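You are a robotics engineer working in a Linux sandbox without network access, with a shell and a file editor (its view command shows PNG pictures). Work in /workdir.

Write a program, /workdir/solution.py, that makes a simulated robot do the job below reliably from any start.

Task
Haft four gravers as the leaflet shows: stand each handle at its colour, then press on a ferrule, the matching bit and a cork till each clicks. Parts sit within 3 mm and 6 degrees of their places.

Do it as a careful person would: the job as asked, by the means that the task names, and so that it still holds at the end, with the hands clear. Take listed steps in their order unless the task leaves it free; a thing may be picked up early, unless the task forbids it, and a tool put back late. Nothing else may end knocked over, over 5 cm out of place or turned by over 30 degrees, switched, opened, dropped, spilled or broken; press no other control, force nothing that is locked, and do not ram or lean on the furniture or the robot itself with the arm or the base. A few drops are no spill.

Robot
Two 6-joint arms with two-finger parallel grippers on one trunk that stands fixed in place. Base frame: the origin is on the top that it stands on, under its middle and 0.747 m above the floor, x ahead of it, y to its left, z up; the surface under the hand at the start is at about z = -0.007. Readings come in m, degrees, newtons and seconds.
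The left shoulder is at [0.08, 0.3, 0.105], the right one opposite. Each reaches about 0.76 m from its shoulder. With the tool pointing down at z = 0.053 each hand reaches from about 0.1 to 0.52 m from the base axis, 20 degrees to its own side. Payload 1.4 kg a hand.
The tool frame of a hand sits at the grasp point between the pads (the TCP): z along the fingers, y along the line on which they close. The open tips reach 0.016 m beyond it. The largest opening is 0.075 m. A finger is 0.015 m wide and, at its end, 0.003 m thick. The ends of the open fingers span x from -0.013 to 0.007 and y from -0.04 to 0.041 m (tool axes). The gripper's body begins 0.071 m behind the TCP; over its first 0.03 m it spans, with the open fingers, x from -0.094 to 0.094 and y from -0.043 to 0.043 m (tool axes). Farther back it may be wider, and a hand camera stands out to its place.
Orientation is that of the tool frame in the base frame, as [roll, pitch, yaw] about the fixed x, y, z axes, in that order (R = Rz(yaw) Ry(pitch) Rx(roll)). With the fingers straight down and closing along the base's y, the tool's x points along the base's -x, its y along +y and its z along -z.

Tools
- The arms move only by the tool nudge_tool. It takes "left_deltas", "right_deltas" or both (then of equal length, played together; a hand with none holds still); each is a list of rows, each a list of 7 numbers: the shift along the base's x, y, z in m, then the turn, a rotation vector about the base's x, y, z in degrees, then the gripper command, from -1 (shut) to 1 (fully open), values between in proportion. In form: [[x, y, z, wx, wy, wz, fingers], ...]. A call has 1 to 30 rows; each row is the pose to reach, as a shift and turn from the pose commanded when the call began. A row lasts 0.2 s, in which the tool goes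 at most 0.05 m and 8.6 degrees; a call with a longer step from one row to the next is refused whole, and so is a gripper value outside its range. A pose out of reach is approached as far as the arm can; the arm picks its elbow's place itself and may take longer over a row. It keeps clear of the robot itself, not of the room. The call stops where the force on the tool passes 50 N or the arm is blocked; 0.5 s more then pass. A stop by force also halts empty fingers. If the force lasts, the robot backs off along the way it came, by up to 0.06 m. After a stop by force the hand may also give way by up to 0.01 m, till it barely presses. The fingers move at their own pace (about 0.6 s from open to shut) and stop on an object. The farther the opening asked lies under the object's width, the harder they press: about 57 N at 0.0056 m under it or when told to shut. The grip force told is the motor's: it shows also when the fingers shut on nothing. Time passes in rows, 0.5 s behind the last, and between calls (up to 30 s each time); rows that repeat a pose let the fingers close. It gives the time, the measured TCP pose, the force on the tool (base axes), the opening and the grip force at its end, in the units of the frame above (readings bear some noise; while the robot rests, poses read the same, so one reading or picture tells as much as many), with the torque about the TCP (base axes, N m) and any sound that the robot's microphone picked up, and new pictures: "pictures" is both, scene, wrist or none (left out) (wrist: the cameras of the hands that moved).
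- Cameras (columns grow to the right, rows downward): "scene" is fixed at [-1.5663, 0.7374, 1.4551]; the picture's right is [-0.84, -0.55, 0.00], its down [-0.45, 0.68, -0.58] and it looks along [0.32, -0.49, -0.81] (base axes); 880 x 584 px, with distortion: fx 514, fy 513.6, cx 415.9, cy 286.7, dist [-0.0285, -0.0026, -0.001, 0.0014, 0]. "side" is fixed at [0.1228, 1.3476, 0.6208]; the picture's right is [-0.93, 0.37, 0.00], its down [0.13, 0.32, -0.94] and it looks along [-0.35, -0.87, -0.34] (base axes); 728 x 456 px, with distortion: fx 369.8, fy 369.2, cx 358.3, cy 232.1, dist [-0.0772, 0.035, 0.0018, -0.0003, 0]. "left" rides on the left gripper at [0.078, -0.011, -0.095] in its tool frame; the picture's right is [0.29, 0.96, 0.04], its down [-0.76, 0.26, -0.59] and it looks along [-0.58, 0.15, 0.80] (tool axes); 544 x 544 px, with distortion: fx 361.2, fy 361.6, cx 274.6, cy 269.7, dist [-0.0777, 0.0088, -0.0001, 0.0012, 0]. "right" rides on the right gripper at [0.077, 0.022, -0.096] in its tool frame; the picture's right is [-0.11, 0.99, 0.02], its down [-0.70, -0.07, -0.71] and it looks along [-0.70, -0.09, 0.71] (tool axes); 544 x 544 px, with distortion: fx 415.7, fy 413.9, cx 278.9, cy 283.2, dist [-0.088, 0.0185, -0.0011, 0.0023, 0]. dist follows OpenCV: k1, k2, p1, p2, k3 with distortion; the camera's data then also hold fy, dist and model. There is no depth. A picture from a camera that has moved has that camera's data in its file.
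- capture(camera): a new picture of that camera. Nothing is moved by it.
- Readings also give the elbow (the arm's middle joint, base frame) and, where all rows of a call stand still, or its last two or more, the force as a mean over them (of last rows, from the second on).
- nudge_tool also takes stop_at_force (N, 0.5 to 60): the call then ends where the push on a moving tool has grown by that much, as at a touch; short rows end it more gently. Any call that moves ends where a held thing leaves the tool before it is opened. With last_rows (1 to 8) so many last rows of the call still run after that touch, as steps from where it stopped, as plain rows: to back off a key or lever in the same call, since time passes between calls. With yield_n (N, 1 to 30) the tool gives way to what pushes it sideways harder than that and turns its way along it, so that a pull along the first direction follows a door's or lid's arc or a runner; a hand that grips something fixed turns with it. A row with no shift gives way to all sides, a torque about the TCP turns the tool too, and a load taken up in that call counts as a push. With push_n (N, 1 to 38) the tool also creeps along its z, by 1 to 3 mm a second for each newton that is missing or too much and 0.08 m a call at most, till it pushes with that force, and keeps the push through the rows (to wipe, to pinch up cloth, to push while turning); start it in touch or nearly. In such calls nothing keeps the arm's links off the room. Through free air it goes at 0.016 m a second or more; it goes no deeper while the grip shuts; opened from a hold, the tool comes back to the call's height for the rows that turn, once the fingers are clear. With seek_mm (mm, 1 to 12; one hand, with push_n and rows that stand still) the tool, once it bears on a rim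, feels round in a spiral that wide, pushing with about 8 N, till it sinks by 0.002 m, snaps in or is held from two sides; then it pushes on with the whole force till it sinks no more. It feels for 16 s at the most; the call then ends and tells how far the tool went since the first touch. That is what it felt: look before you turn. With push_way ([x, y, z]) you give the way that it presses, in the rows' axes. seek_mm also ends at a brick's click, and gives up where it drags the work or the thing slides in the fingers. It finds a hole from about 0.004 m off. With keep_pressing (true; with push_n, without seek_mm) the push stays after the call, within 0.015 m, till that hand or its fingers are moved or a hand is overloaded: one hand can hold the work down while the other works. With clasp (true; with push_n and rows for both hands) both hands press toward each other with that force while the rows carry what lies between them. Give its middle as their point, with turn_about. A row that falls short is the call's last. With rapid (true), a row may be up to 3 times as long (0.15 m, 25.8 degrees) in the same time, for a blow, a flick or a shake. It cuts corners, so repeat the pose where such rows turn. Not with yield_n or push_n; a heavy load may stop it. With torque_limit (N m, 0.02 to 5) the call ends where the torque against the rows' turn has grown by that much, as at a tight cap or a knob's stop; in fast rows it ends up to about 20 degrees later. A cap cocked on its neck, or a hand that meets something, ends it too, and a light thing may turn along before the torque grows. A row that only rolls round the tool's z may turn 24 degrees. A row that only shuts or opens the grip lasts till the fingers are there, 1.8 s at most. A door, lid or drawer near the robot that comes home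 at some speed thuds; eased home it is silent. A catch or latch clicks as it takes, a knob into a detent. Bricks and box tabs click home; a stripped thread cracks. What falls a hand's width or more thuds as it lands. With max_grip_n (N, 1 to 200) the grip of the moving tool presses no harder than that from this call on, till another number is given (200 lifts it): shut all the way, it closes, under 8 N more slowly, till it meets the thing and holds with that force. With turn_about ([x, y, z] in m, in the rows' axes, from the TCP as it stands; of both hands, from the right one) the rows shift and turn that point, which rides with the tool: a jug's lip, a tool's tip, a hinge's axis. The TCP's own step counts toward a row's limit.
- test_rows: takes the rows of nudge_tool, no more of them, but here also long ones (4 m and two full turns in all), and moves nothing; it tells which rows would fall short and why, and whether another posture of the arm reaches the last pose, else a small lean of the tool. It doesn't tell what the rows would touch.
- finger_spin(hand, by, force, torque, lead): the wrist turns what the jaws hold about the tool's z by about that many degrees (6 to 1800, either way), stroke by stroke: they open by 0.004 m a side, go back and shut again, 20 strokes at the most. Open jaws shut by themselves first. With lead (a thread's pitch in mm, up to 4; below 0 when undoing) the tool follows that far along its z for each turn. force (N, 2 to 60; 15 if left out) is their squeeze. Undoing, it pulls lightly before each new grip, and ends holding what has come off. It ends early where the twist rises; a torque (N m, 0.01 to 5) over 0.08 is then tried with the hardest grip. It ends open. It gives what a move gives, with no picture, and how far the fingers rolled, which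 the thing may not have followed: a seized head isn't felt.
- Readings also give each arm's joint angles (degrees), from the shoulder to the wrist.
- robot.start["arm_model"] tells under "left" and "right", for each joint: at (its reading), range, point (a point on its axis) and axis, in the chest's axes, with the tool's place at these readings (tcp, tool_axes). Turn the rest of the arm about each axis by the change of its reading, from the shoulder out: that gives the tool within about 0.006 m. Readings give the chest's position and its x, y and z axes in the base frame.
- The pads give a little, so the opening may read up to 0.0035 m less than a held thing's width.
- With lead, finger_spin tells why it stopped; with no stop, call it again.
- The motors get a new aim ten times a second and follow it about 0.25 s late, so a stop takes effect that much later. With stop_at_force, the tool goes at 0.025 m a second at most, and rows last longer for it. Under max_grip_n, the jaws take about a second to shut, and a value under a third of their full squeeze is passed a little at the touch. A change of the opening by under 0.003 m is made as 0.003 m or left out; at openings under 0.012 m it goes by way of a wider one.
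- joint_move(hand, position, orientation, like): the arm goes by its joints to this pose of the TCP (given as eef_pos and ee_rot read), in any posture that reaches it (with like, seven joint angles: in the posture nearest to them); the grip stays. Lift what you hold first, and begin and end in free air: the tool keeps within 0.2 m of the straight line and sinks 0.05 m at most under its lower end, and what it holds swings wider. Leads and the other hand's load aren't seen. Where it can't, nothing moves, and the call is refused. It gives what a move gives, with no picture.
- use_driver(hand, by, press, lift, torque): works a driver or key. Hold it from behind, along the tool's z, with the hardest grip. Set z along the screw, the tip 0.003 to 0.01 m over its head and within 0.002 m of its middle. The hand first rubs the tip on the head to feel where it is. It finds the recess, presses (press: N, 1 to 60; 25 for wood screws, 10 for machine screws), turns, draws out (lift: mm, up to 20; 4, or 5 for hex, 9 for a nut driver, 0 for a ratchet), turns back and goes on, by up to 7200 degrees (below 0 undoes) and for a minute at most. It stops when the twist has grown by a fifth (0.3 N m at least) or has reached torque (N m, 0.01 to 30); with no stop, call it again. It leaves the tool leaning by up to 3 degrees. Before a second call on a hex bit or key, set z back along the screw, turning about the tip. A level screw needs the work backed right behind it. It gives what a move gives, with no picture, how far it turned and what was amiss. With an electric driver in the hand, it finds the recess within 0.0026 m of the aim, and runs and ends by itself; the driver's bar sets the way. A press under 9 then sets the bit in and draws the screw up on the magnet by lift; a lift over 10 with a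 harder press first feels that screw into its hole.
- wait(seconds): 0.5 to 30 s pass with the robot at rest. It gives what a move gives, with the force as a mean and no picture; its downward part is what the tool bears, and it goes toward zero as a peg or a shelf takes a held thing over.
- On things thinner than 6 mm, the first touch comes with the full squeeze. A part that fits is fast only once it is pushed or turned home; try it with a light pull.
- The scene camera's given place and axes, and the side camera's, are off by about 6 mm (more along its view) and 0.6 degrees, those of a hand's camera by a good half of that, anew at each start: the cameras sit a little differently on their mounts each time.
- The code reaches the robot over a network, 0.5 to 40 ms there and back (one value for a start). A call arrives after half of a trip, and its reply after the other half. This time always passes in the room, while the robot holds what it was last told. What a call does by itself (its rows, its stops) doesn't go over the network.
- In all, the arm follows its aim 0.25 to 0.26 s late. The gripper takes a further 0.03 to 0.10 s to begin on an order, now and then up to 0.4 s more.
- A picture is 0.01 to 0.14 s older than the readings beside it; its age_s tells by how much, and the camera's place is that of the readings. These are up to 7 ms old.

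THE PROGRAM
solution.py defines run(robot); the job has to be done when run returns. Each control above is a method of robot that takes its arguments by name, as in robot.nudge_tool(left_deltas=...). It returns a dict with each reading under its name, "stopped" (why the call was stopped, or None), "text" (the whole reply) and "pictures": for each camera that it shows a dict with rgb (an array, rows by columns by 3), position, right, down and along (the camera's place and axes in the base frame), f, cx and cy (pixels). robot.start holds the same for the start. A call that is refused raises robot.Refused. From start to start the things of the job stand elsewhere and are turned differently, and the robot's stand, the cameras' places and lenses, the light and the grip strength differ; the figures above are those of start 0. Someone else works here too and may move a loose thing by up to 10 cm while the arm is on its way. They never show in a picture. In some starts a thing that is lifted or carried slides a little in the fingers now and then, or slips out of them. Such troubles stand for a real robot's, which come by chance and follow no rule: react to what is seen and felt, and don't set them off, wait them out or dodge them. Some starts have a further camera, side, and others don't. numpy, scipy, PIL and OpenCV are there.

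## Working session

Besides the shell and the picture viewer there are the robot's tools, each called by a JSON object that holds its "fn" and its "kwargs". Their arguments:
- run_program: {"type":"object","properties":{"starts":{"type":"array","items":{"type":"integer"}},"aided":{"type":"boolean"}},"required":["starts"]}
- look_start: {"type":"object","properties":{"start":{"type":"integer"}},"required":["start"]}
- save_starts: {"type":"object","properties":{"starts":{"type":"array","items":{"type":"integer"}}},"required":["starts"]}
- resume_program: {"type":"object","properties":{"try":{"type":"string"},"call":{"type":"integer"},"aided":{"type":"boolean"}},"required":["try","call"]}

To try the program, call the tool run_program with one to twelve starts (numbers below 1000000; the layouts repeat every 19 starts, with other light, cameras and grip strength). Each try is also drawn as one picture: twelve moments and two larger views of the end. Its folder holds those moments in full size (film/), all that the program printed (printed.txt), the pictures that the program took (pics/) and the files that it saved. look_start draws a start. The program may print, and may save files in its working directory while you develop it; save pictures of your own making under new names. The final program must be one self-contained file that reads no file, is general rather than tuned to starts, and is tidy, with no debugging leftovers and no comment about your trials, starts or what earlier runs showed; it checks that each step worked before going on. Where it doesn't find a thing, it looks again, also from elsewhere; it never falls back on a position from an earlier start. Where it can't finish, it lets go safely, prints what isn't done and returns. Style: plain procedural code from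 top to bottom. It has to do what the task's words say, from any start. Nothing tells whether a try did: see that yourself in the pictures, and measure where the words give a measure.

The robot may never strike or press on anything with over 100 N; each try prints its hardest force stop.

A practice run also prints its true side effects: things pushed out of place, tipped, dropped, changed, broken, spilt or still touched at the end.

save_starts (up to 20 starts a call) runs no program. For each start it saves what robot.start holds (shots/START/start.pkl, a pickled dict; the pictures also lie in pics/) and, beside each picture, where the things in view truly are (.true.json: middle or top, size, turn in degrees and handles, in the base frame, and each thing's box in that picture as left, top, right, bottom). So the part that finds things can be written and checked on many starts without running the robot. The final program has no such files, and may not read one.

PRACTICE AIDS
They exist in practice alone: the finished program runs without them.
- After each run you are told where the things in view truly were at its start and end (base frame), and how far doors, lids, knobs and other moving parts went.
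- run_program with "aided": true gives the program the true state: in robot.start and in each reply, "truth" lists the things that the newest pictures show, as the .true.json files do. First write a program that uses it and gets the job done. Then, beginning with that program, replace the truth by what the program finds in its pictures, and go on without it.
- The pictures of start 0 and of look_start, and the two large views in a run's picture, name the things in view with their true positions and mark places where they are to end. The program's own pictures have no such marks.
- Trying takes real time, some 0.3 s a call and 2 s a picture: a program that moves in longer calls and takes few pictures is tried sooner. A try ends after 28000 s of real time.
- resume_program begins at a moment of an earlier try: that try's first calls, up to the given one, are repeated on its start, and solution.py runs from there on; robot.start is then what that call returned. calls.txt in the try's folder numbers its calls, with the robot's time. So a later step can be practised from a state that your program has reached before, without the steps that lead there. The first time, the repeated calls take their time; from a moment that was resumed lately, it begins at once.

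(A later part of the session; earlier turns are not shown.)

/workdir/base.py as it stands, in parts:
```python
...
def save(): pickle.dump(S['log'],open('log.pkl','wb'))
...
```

View /workdir/v/fer.png

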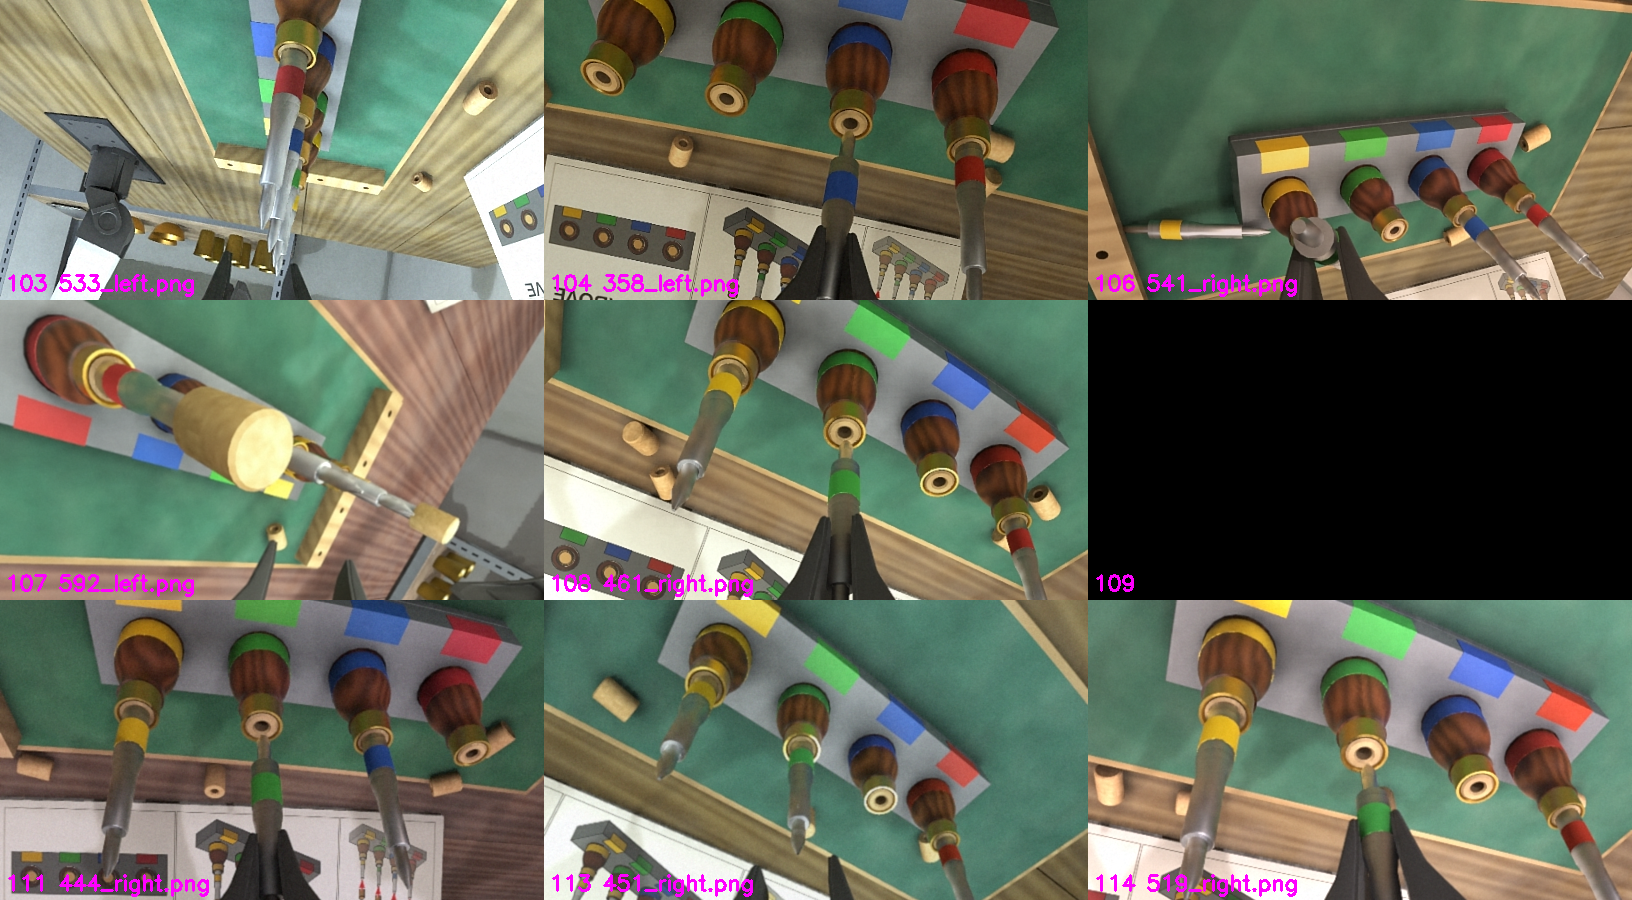

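```bash
cd /workdir && md5sum solution.py && wc -l solution.py && ls runs | tail -14 && for s in 103 107 109; do echo == $s; ls runs/033_start$s; ls runs/033_start$s/pics | grep png | wc -l; ls runs/033_start$s/film; cat runs/033_start$s/printed.txt | tail -20; done
```

```text
9146bd34f4b086ad06c5ffde131edb68  solution.py
1943 solution.py
032_start98
032_start99
033_start103
033_start104
033_start105
033_start106
033_start107
033_start108
033_start109
033_start110
033_start111
033_start112
033_start113
033_start114
== 103
calls.txt
film
film.png
pics
printed.txt
solution.py
114
00_0s.png
01_42s.png
02_106s.png
03_131s.png
04_182s.png
05_252s.png
06_346s.png
07_476s.png
08_654s.png
09_772s.png
10_902s.png
11_1038s.png
All four gravers are hafted.
== 107
calls.txt
film
film.png
pics
printed.txt
solution.py
117
00_0s.png
01_43s.png
02_109s.png
03_137s.png
04_195s.png
05_270s.png
06_375s.png
07_528s.png
08_725s.png
09_848s.png
10_993s.png
11_1161s.png
All four gravers are hafted.
== 109
calls.txt
film
film.png
pics
printed.txt
solution.py
109
00_0s.png
01_37s.png
02_100s.png
03_127s.png
04_176s.png
05_249s.png
06_345s.png
07_477s.png
08_653s.png
09_762s.png
10_901s.png
11_1015s.png
All four gravers are hafted.
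```

```bash
cd /workdir && cat > /tmp/sheet.py <<'E'
import sys,glob,os
from PIL import Image, ImageDraw
for s in (103,107,109):
    fs=sorted(f for f in glob.glob(f'runs/033_start{s}/pics/*.png') if 'left' in f or 'right' in f)
    n=len(fs)
    sel=fs[int(n*0.42):int(n*0.80)]
    step=max(1,len(sel)//20)
    sel=sel[::step][:20]
    W=380
    im=Image.new('RGB',(W*5,W*4))
    d=ImageDraw.Draw(im)
    for i,f in enumerate(sel):
        im.paste(Image.open(f).convert('RGB').resize((W,W)),((i%5)*W,(i//5)*W))
        d.text(((i%5)*W+4,(i//5)*W+4),os.path.basename(f),fill=(255,0,255))
    im.save(f'v/chk_{s}.png')
E
python3 /tmp/sheet.py
```

```text
(no output)
```

View /workdir/v/chk_103.png

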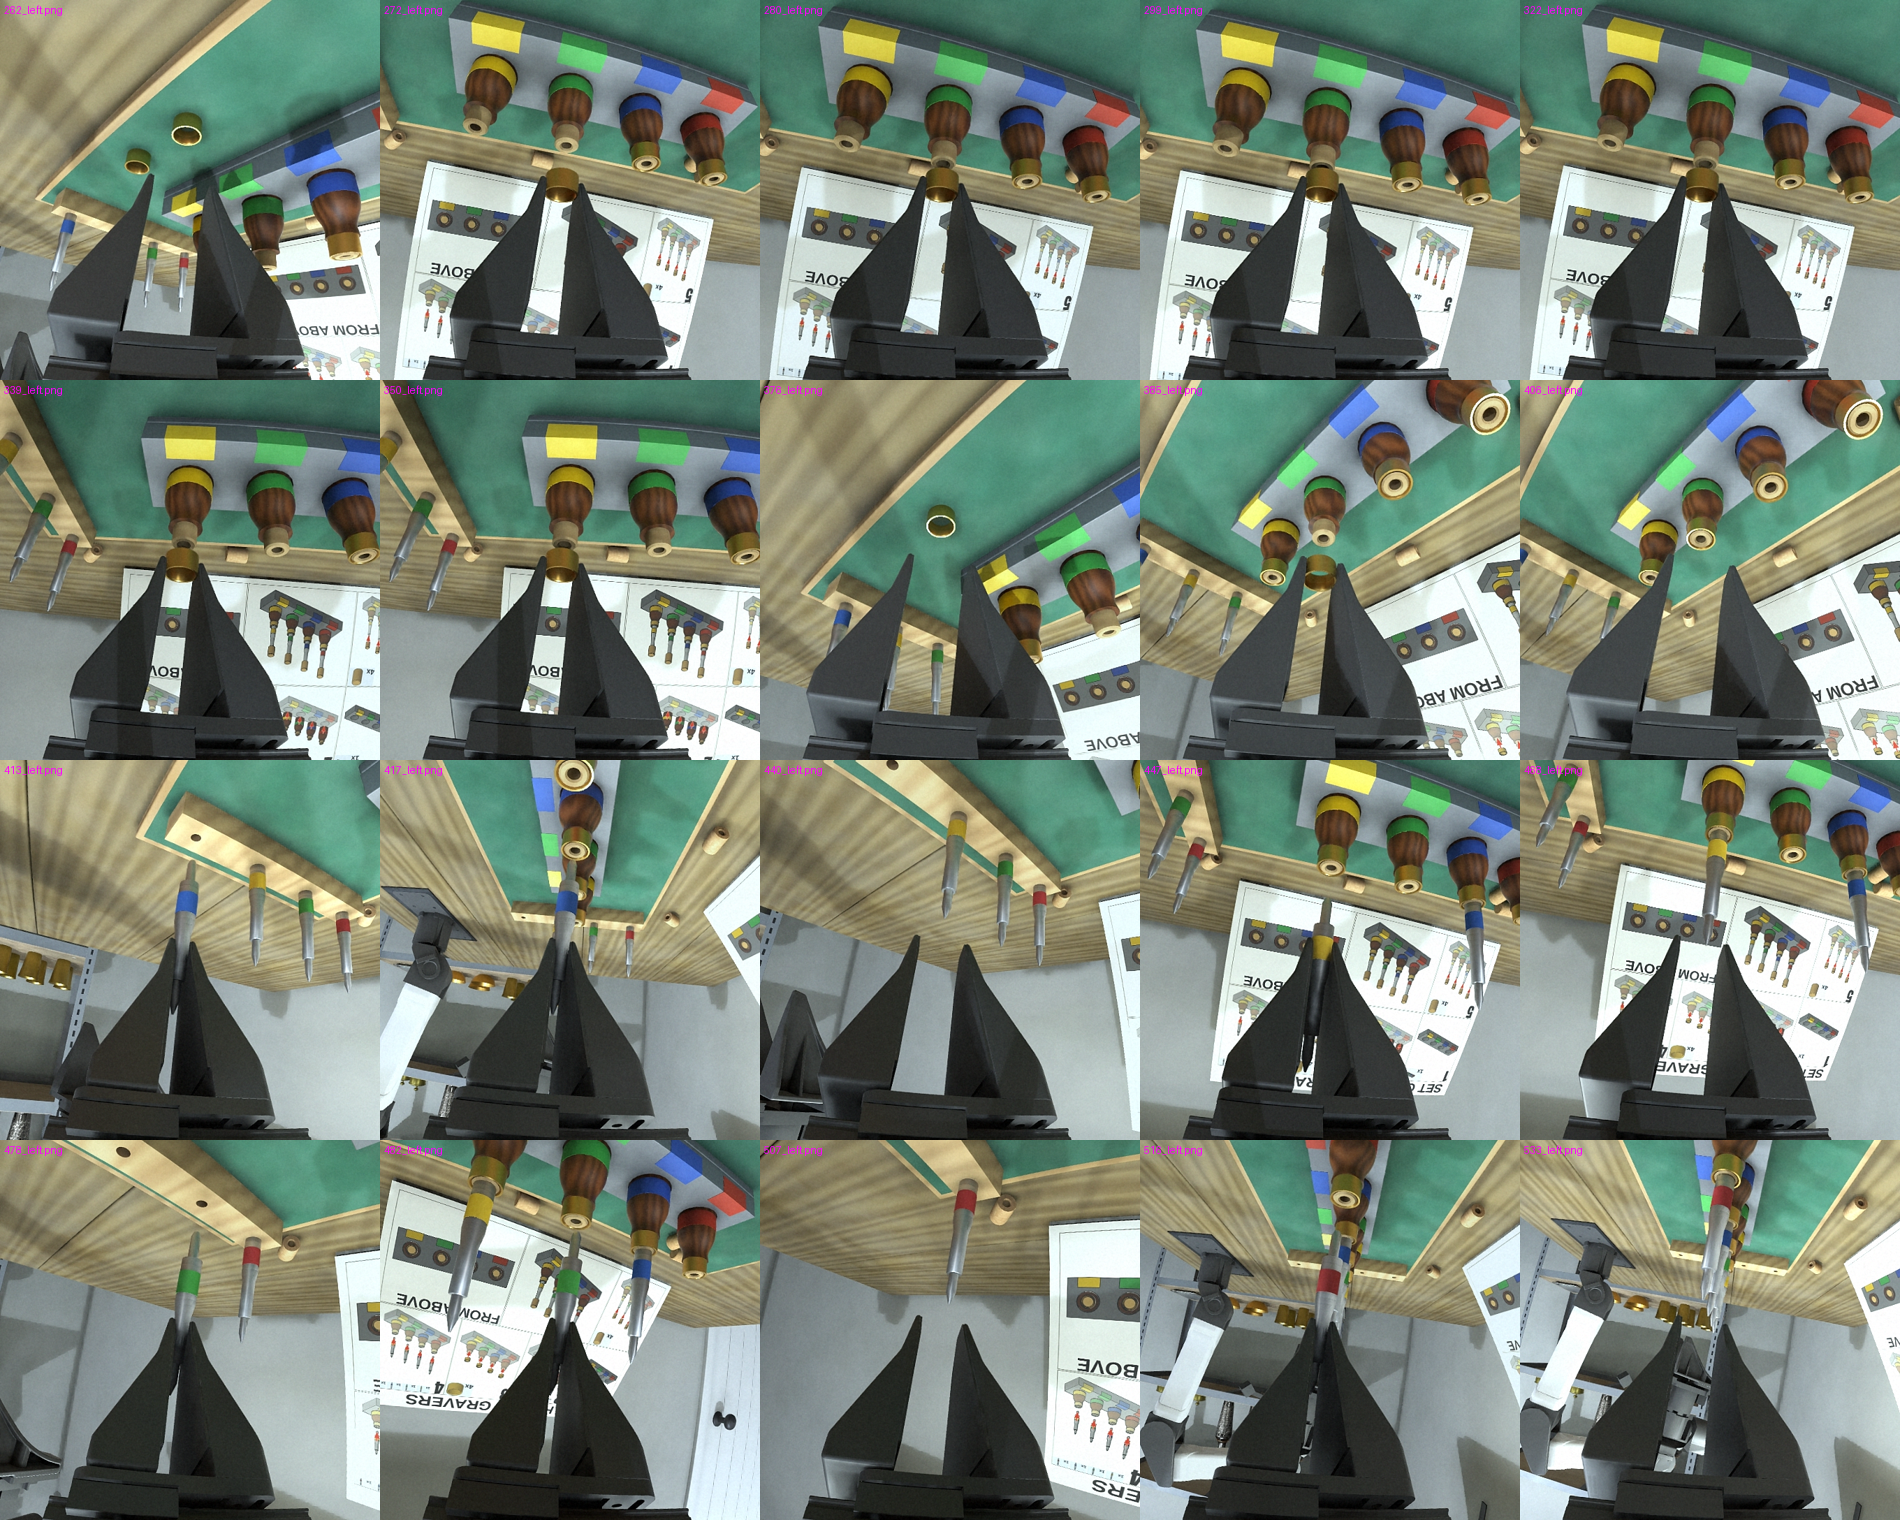

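View /workdir/v/chk_107.png

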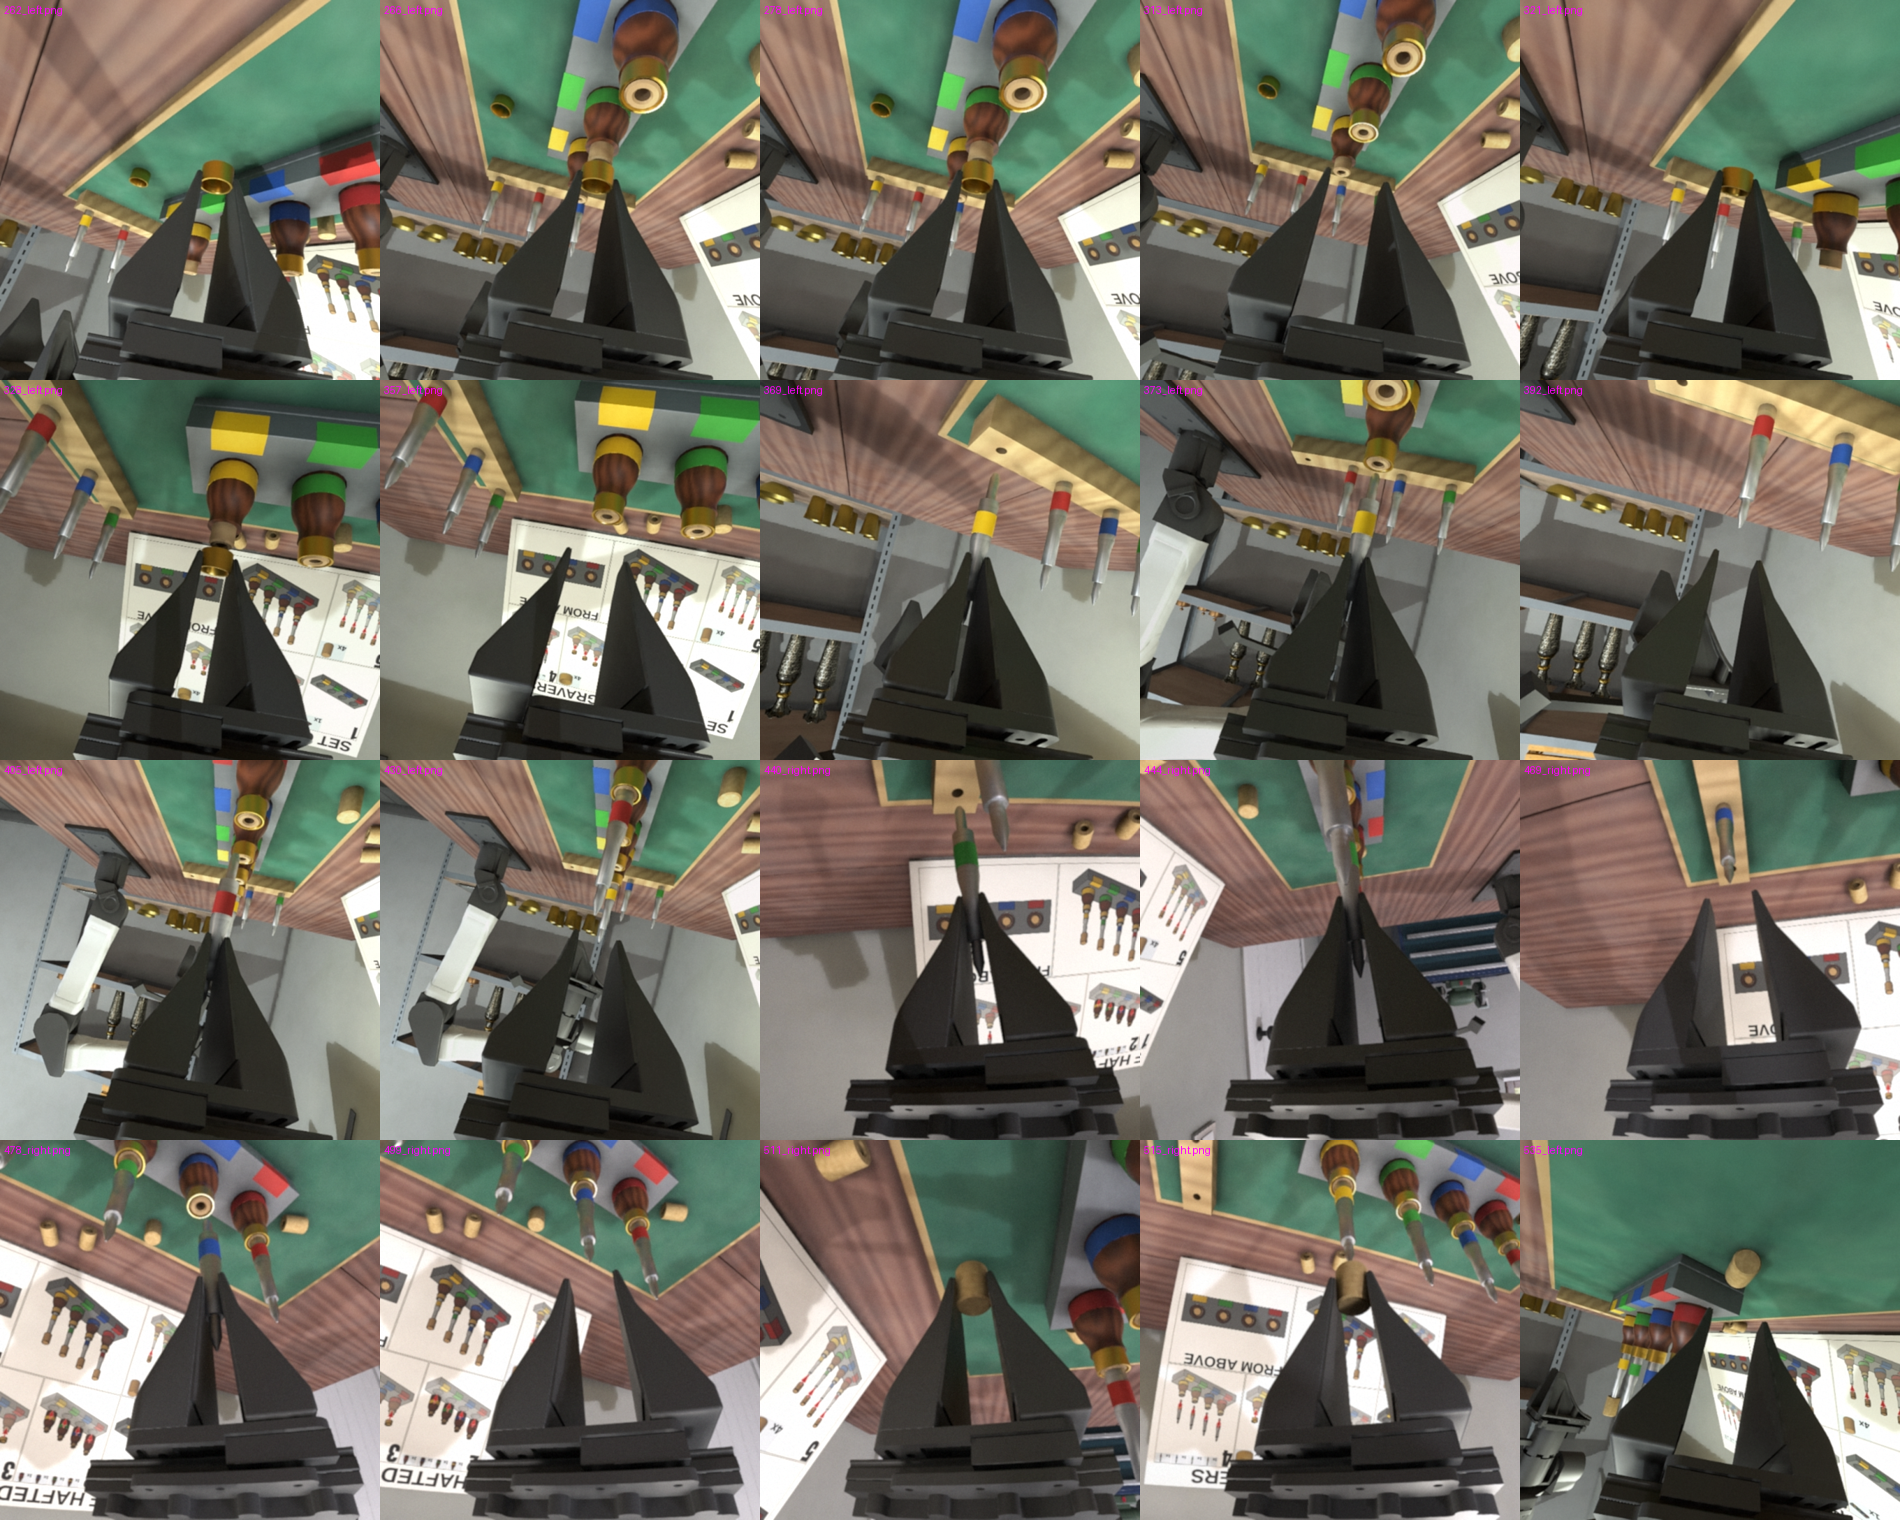

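View /workdir/v/chk_109.png

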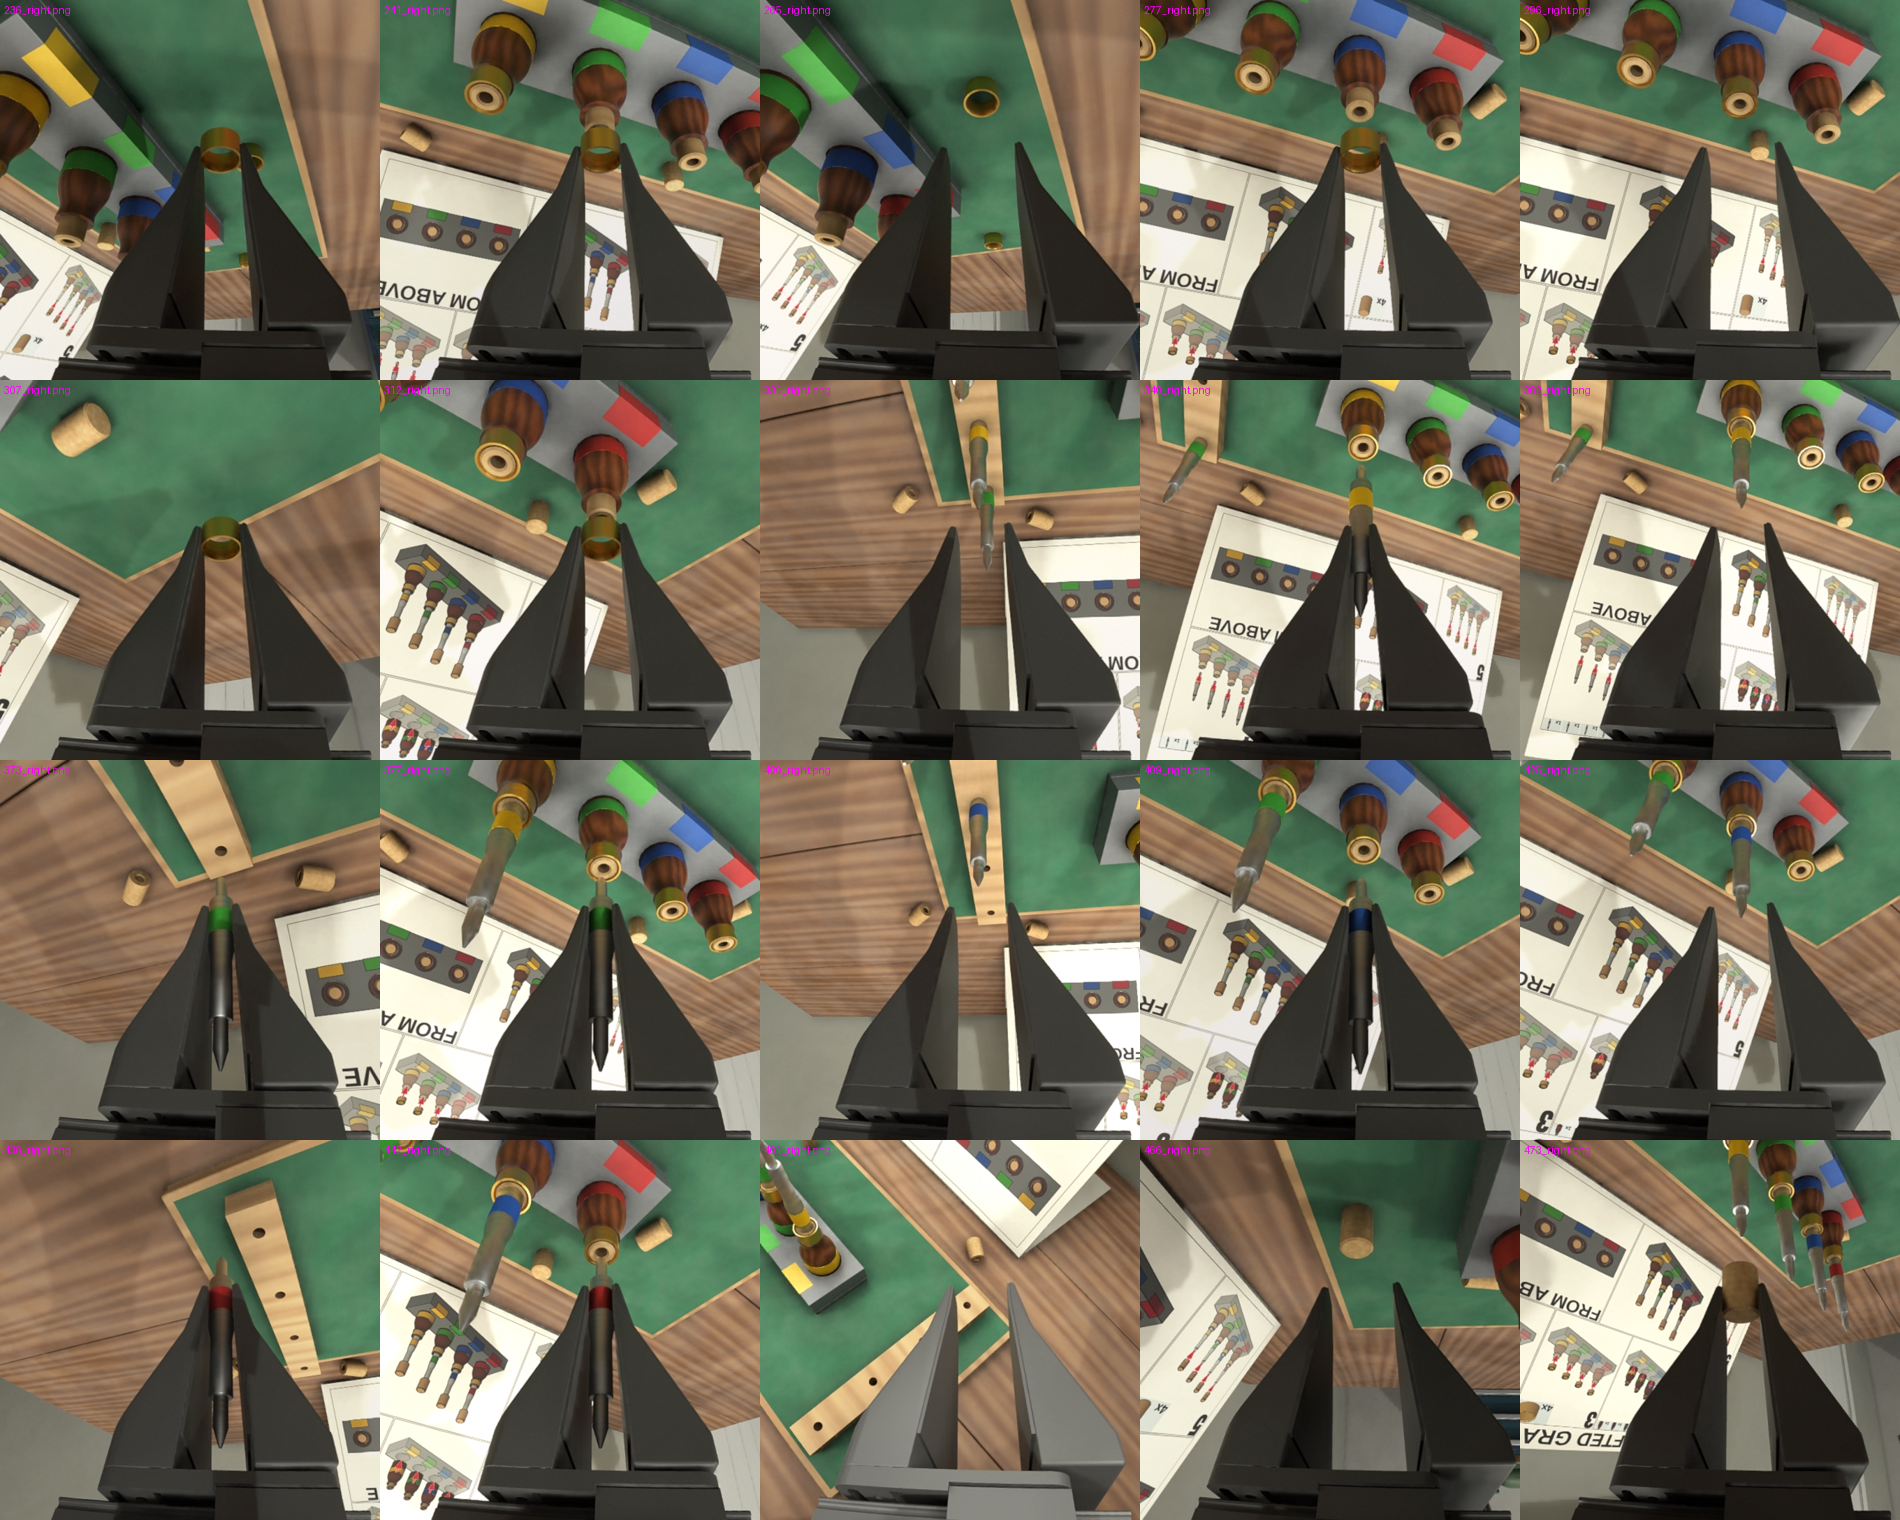

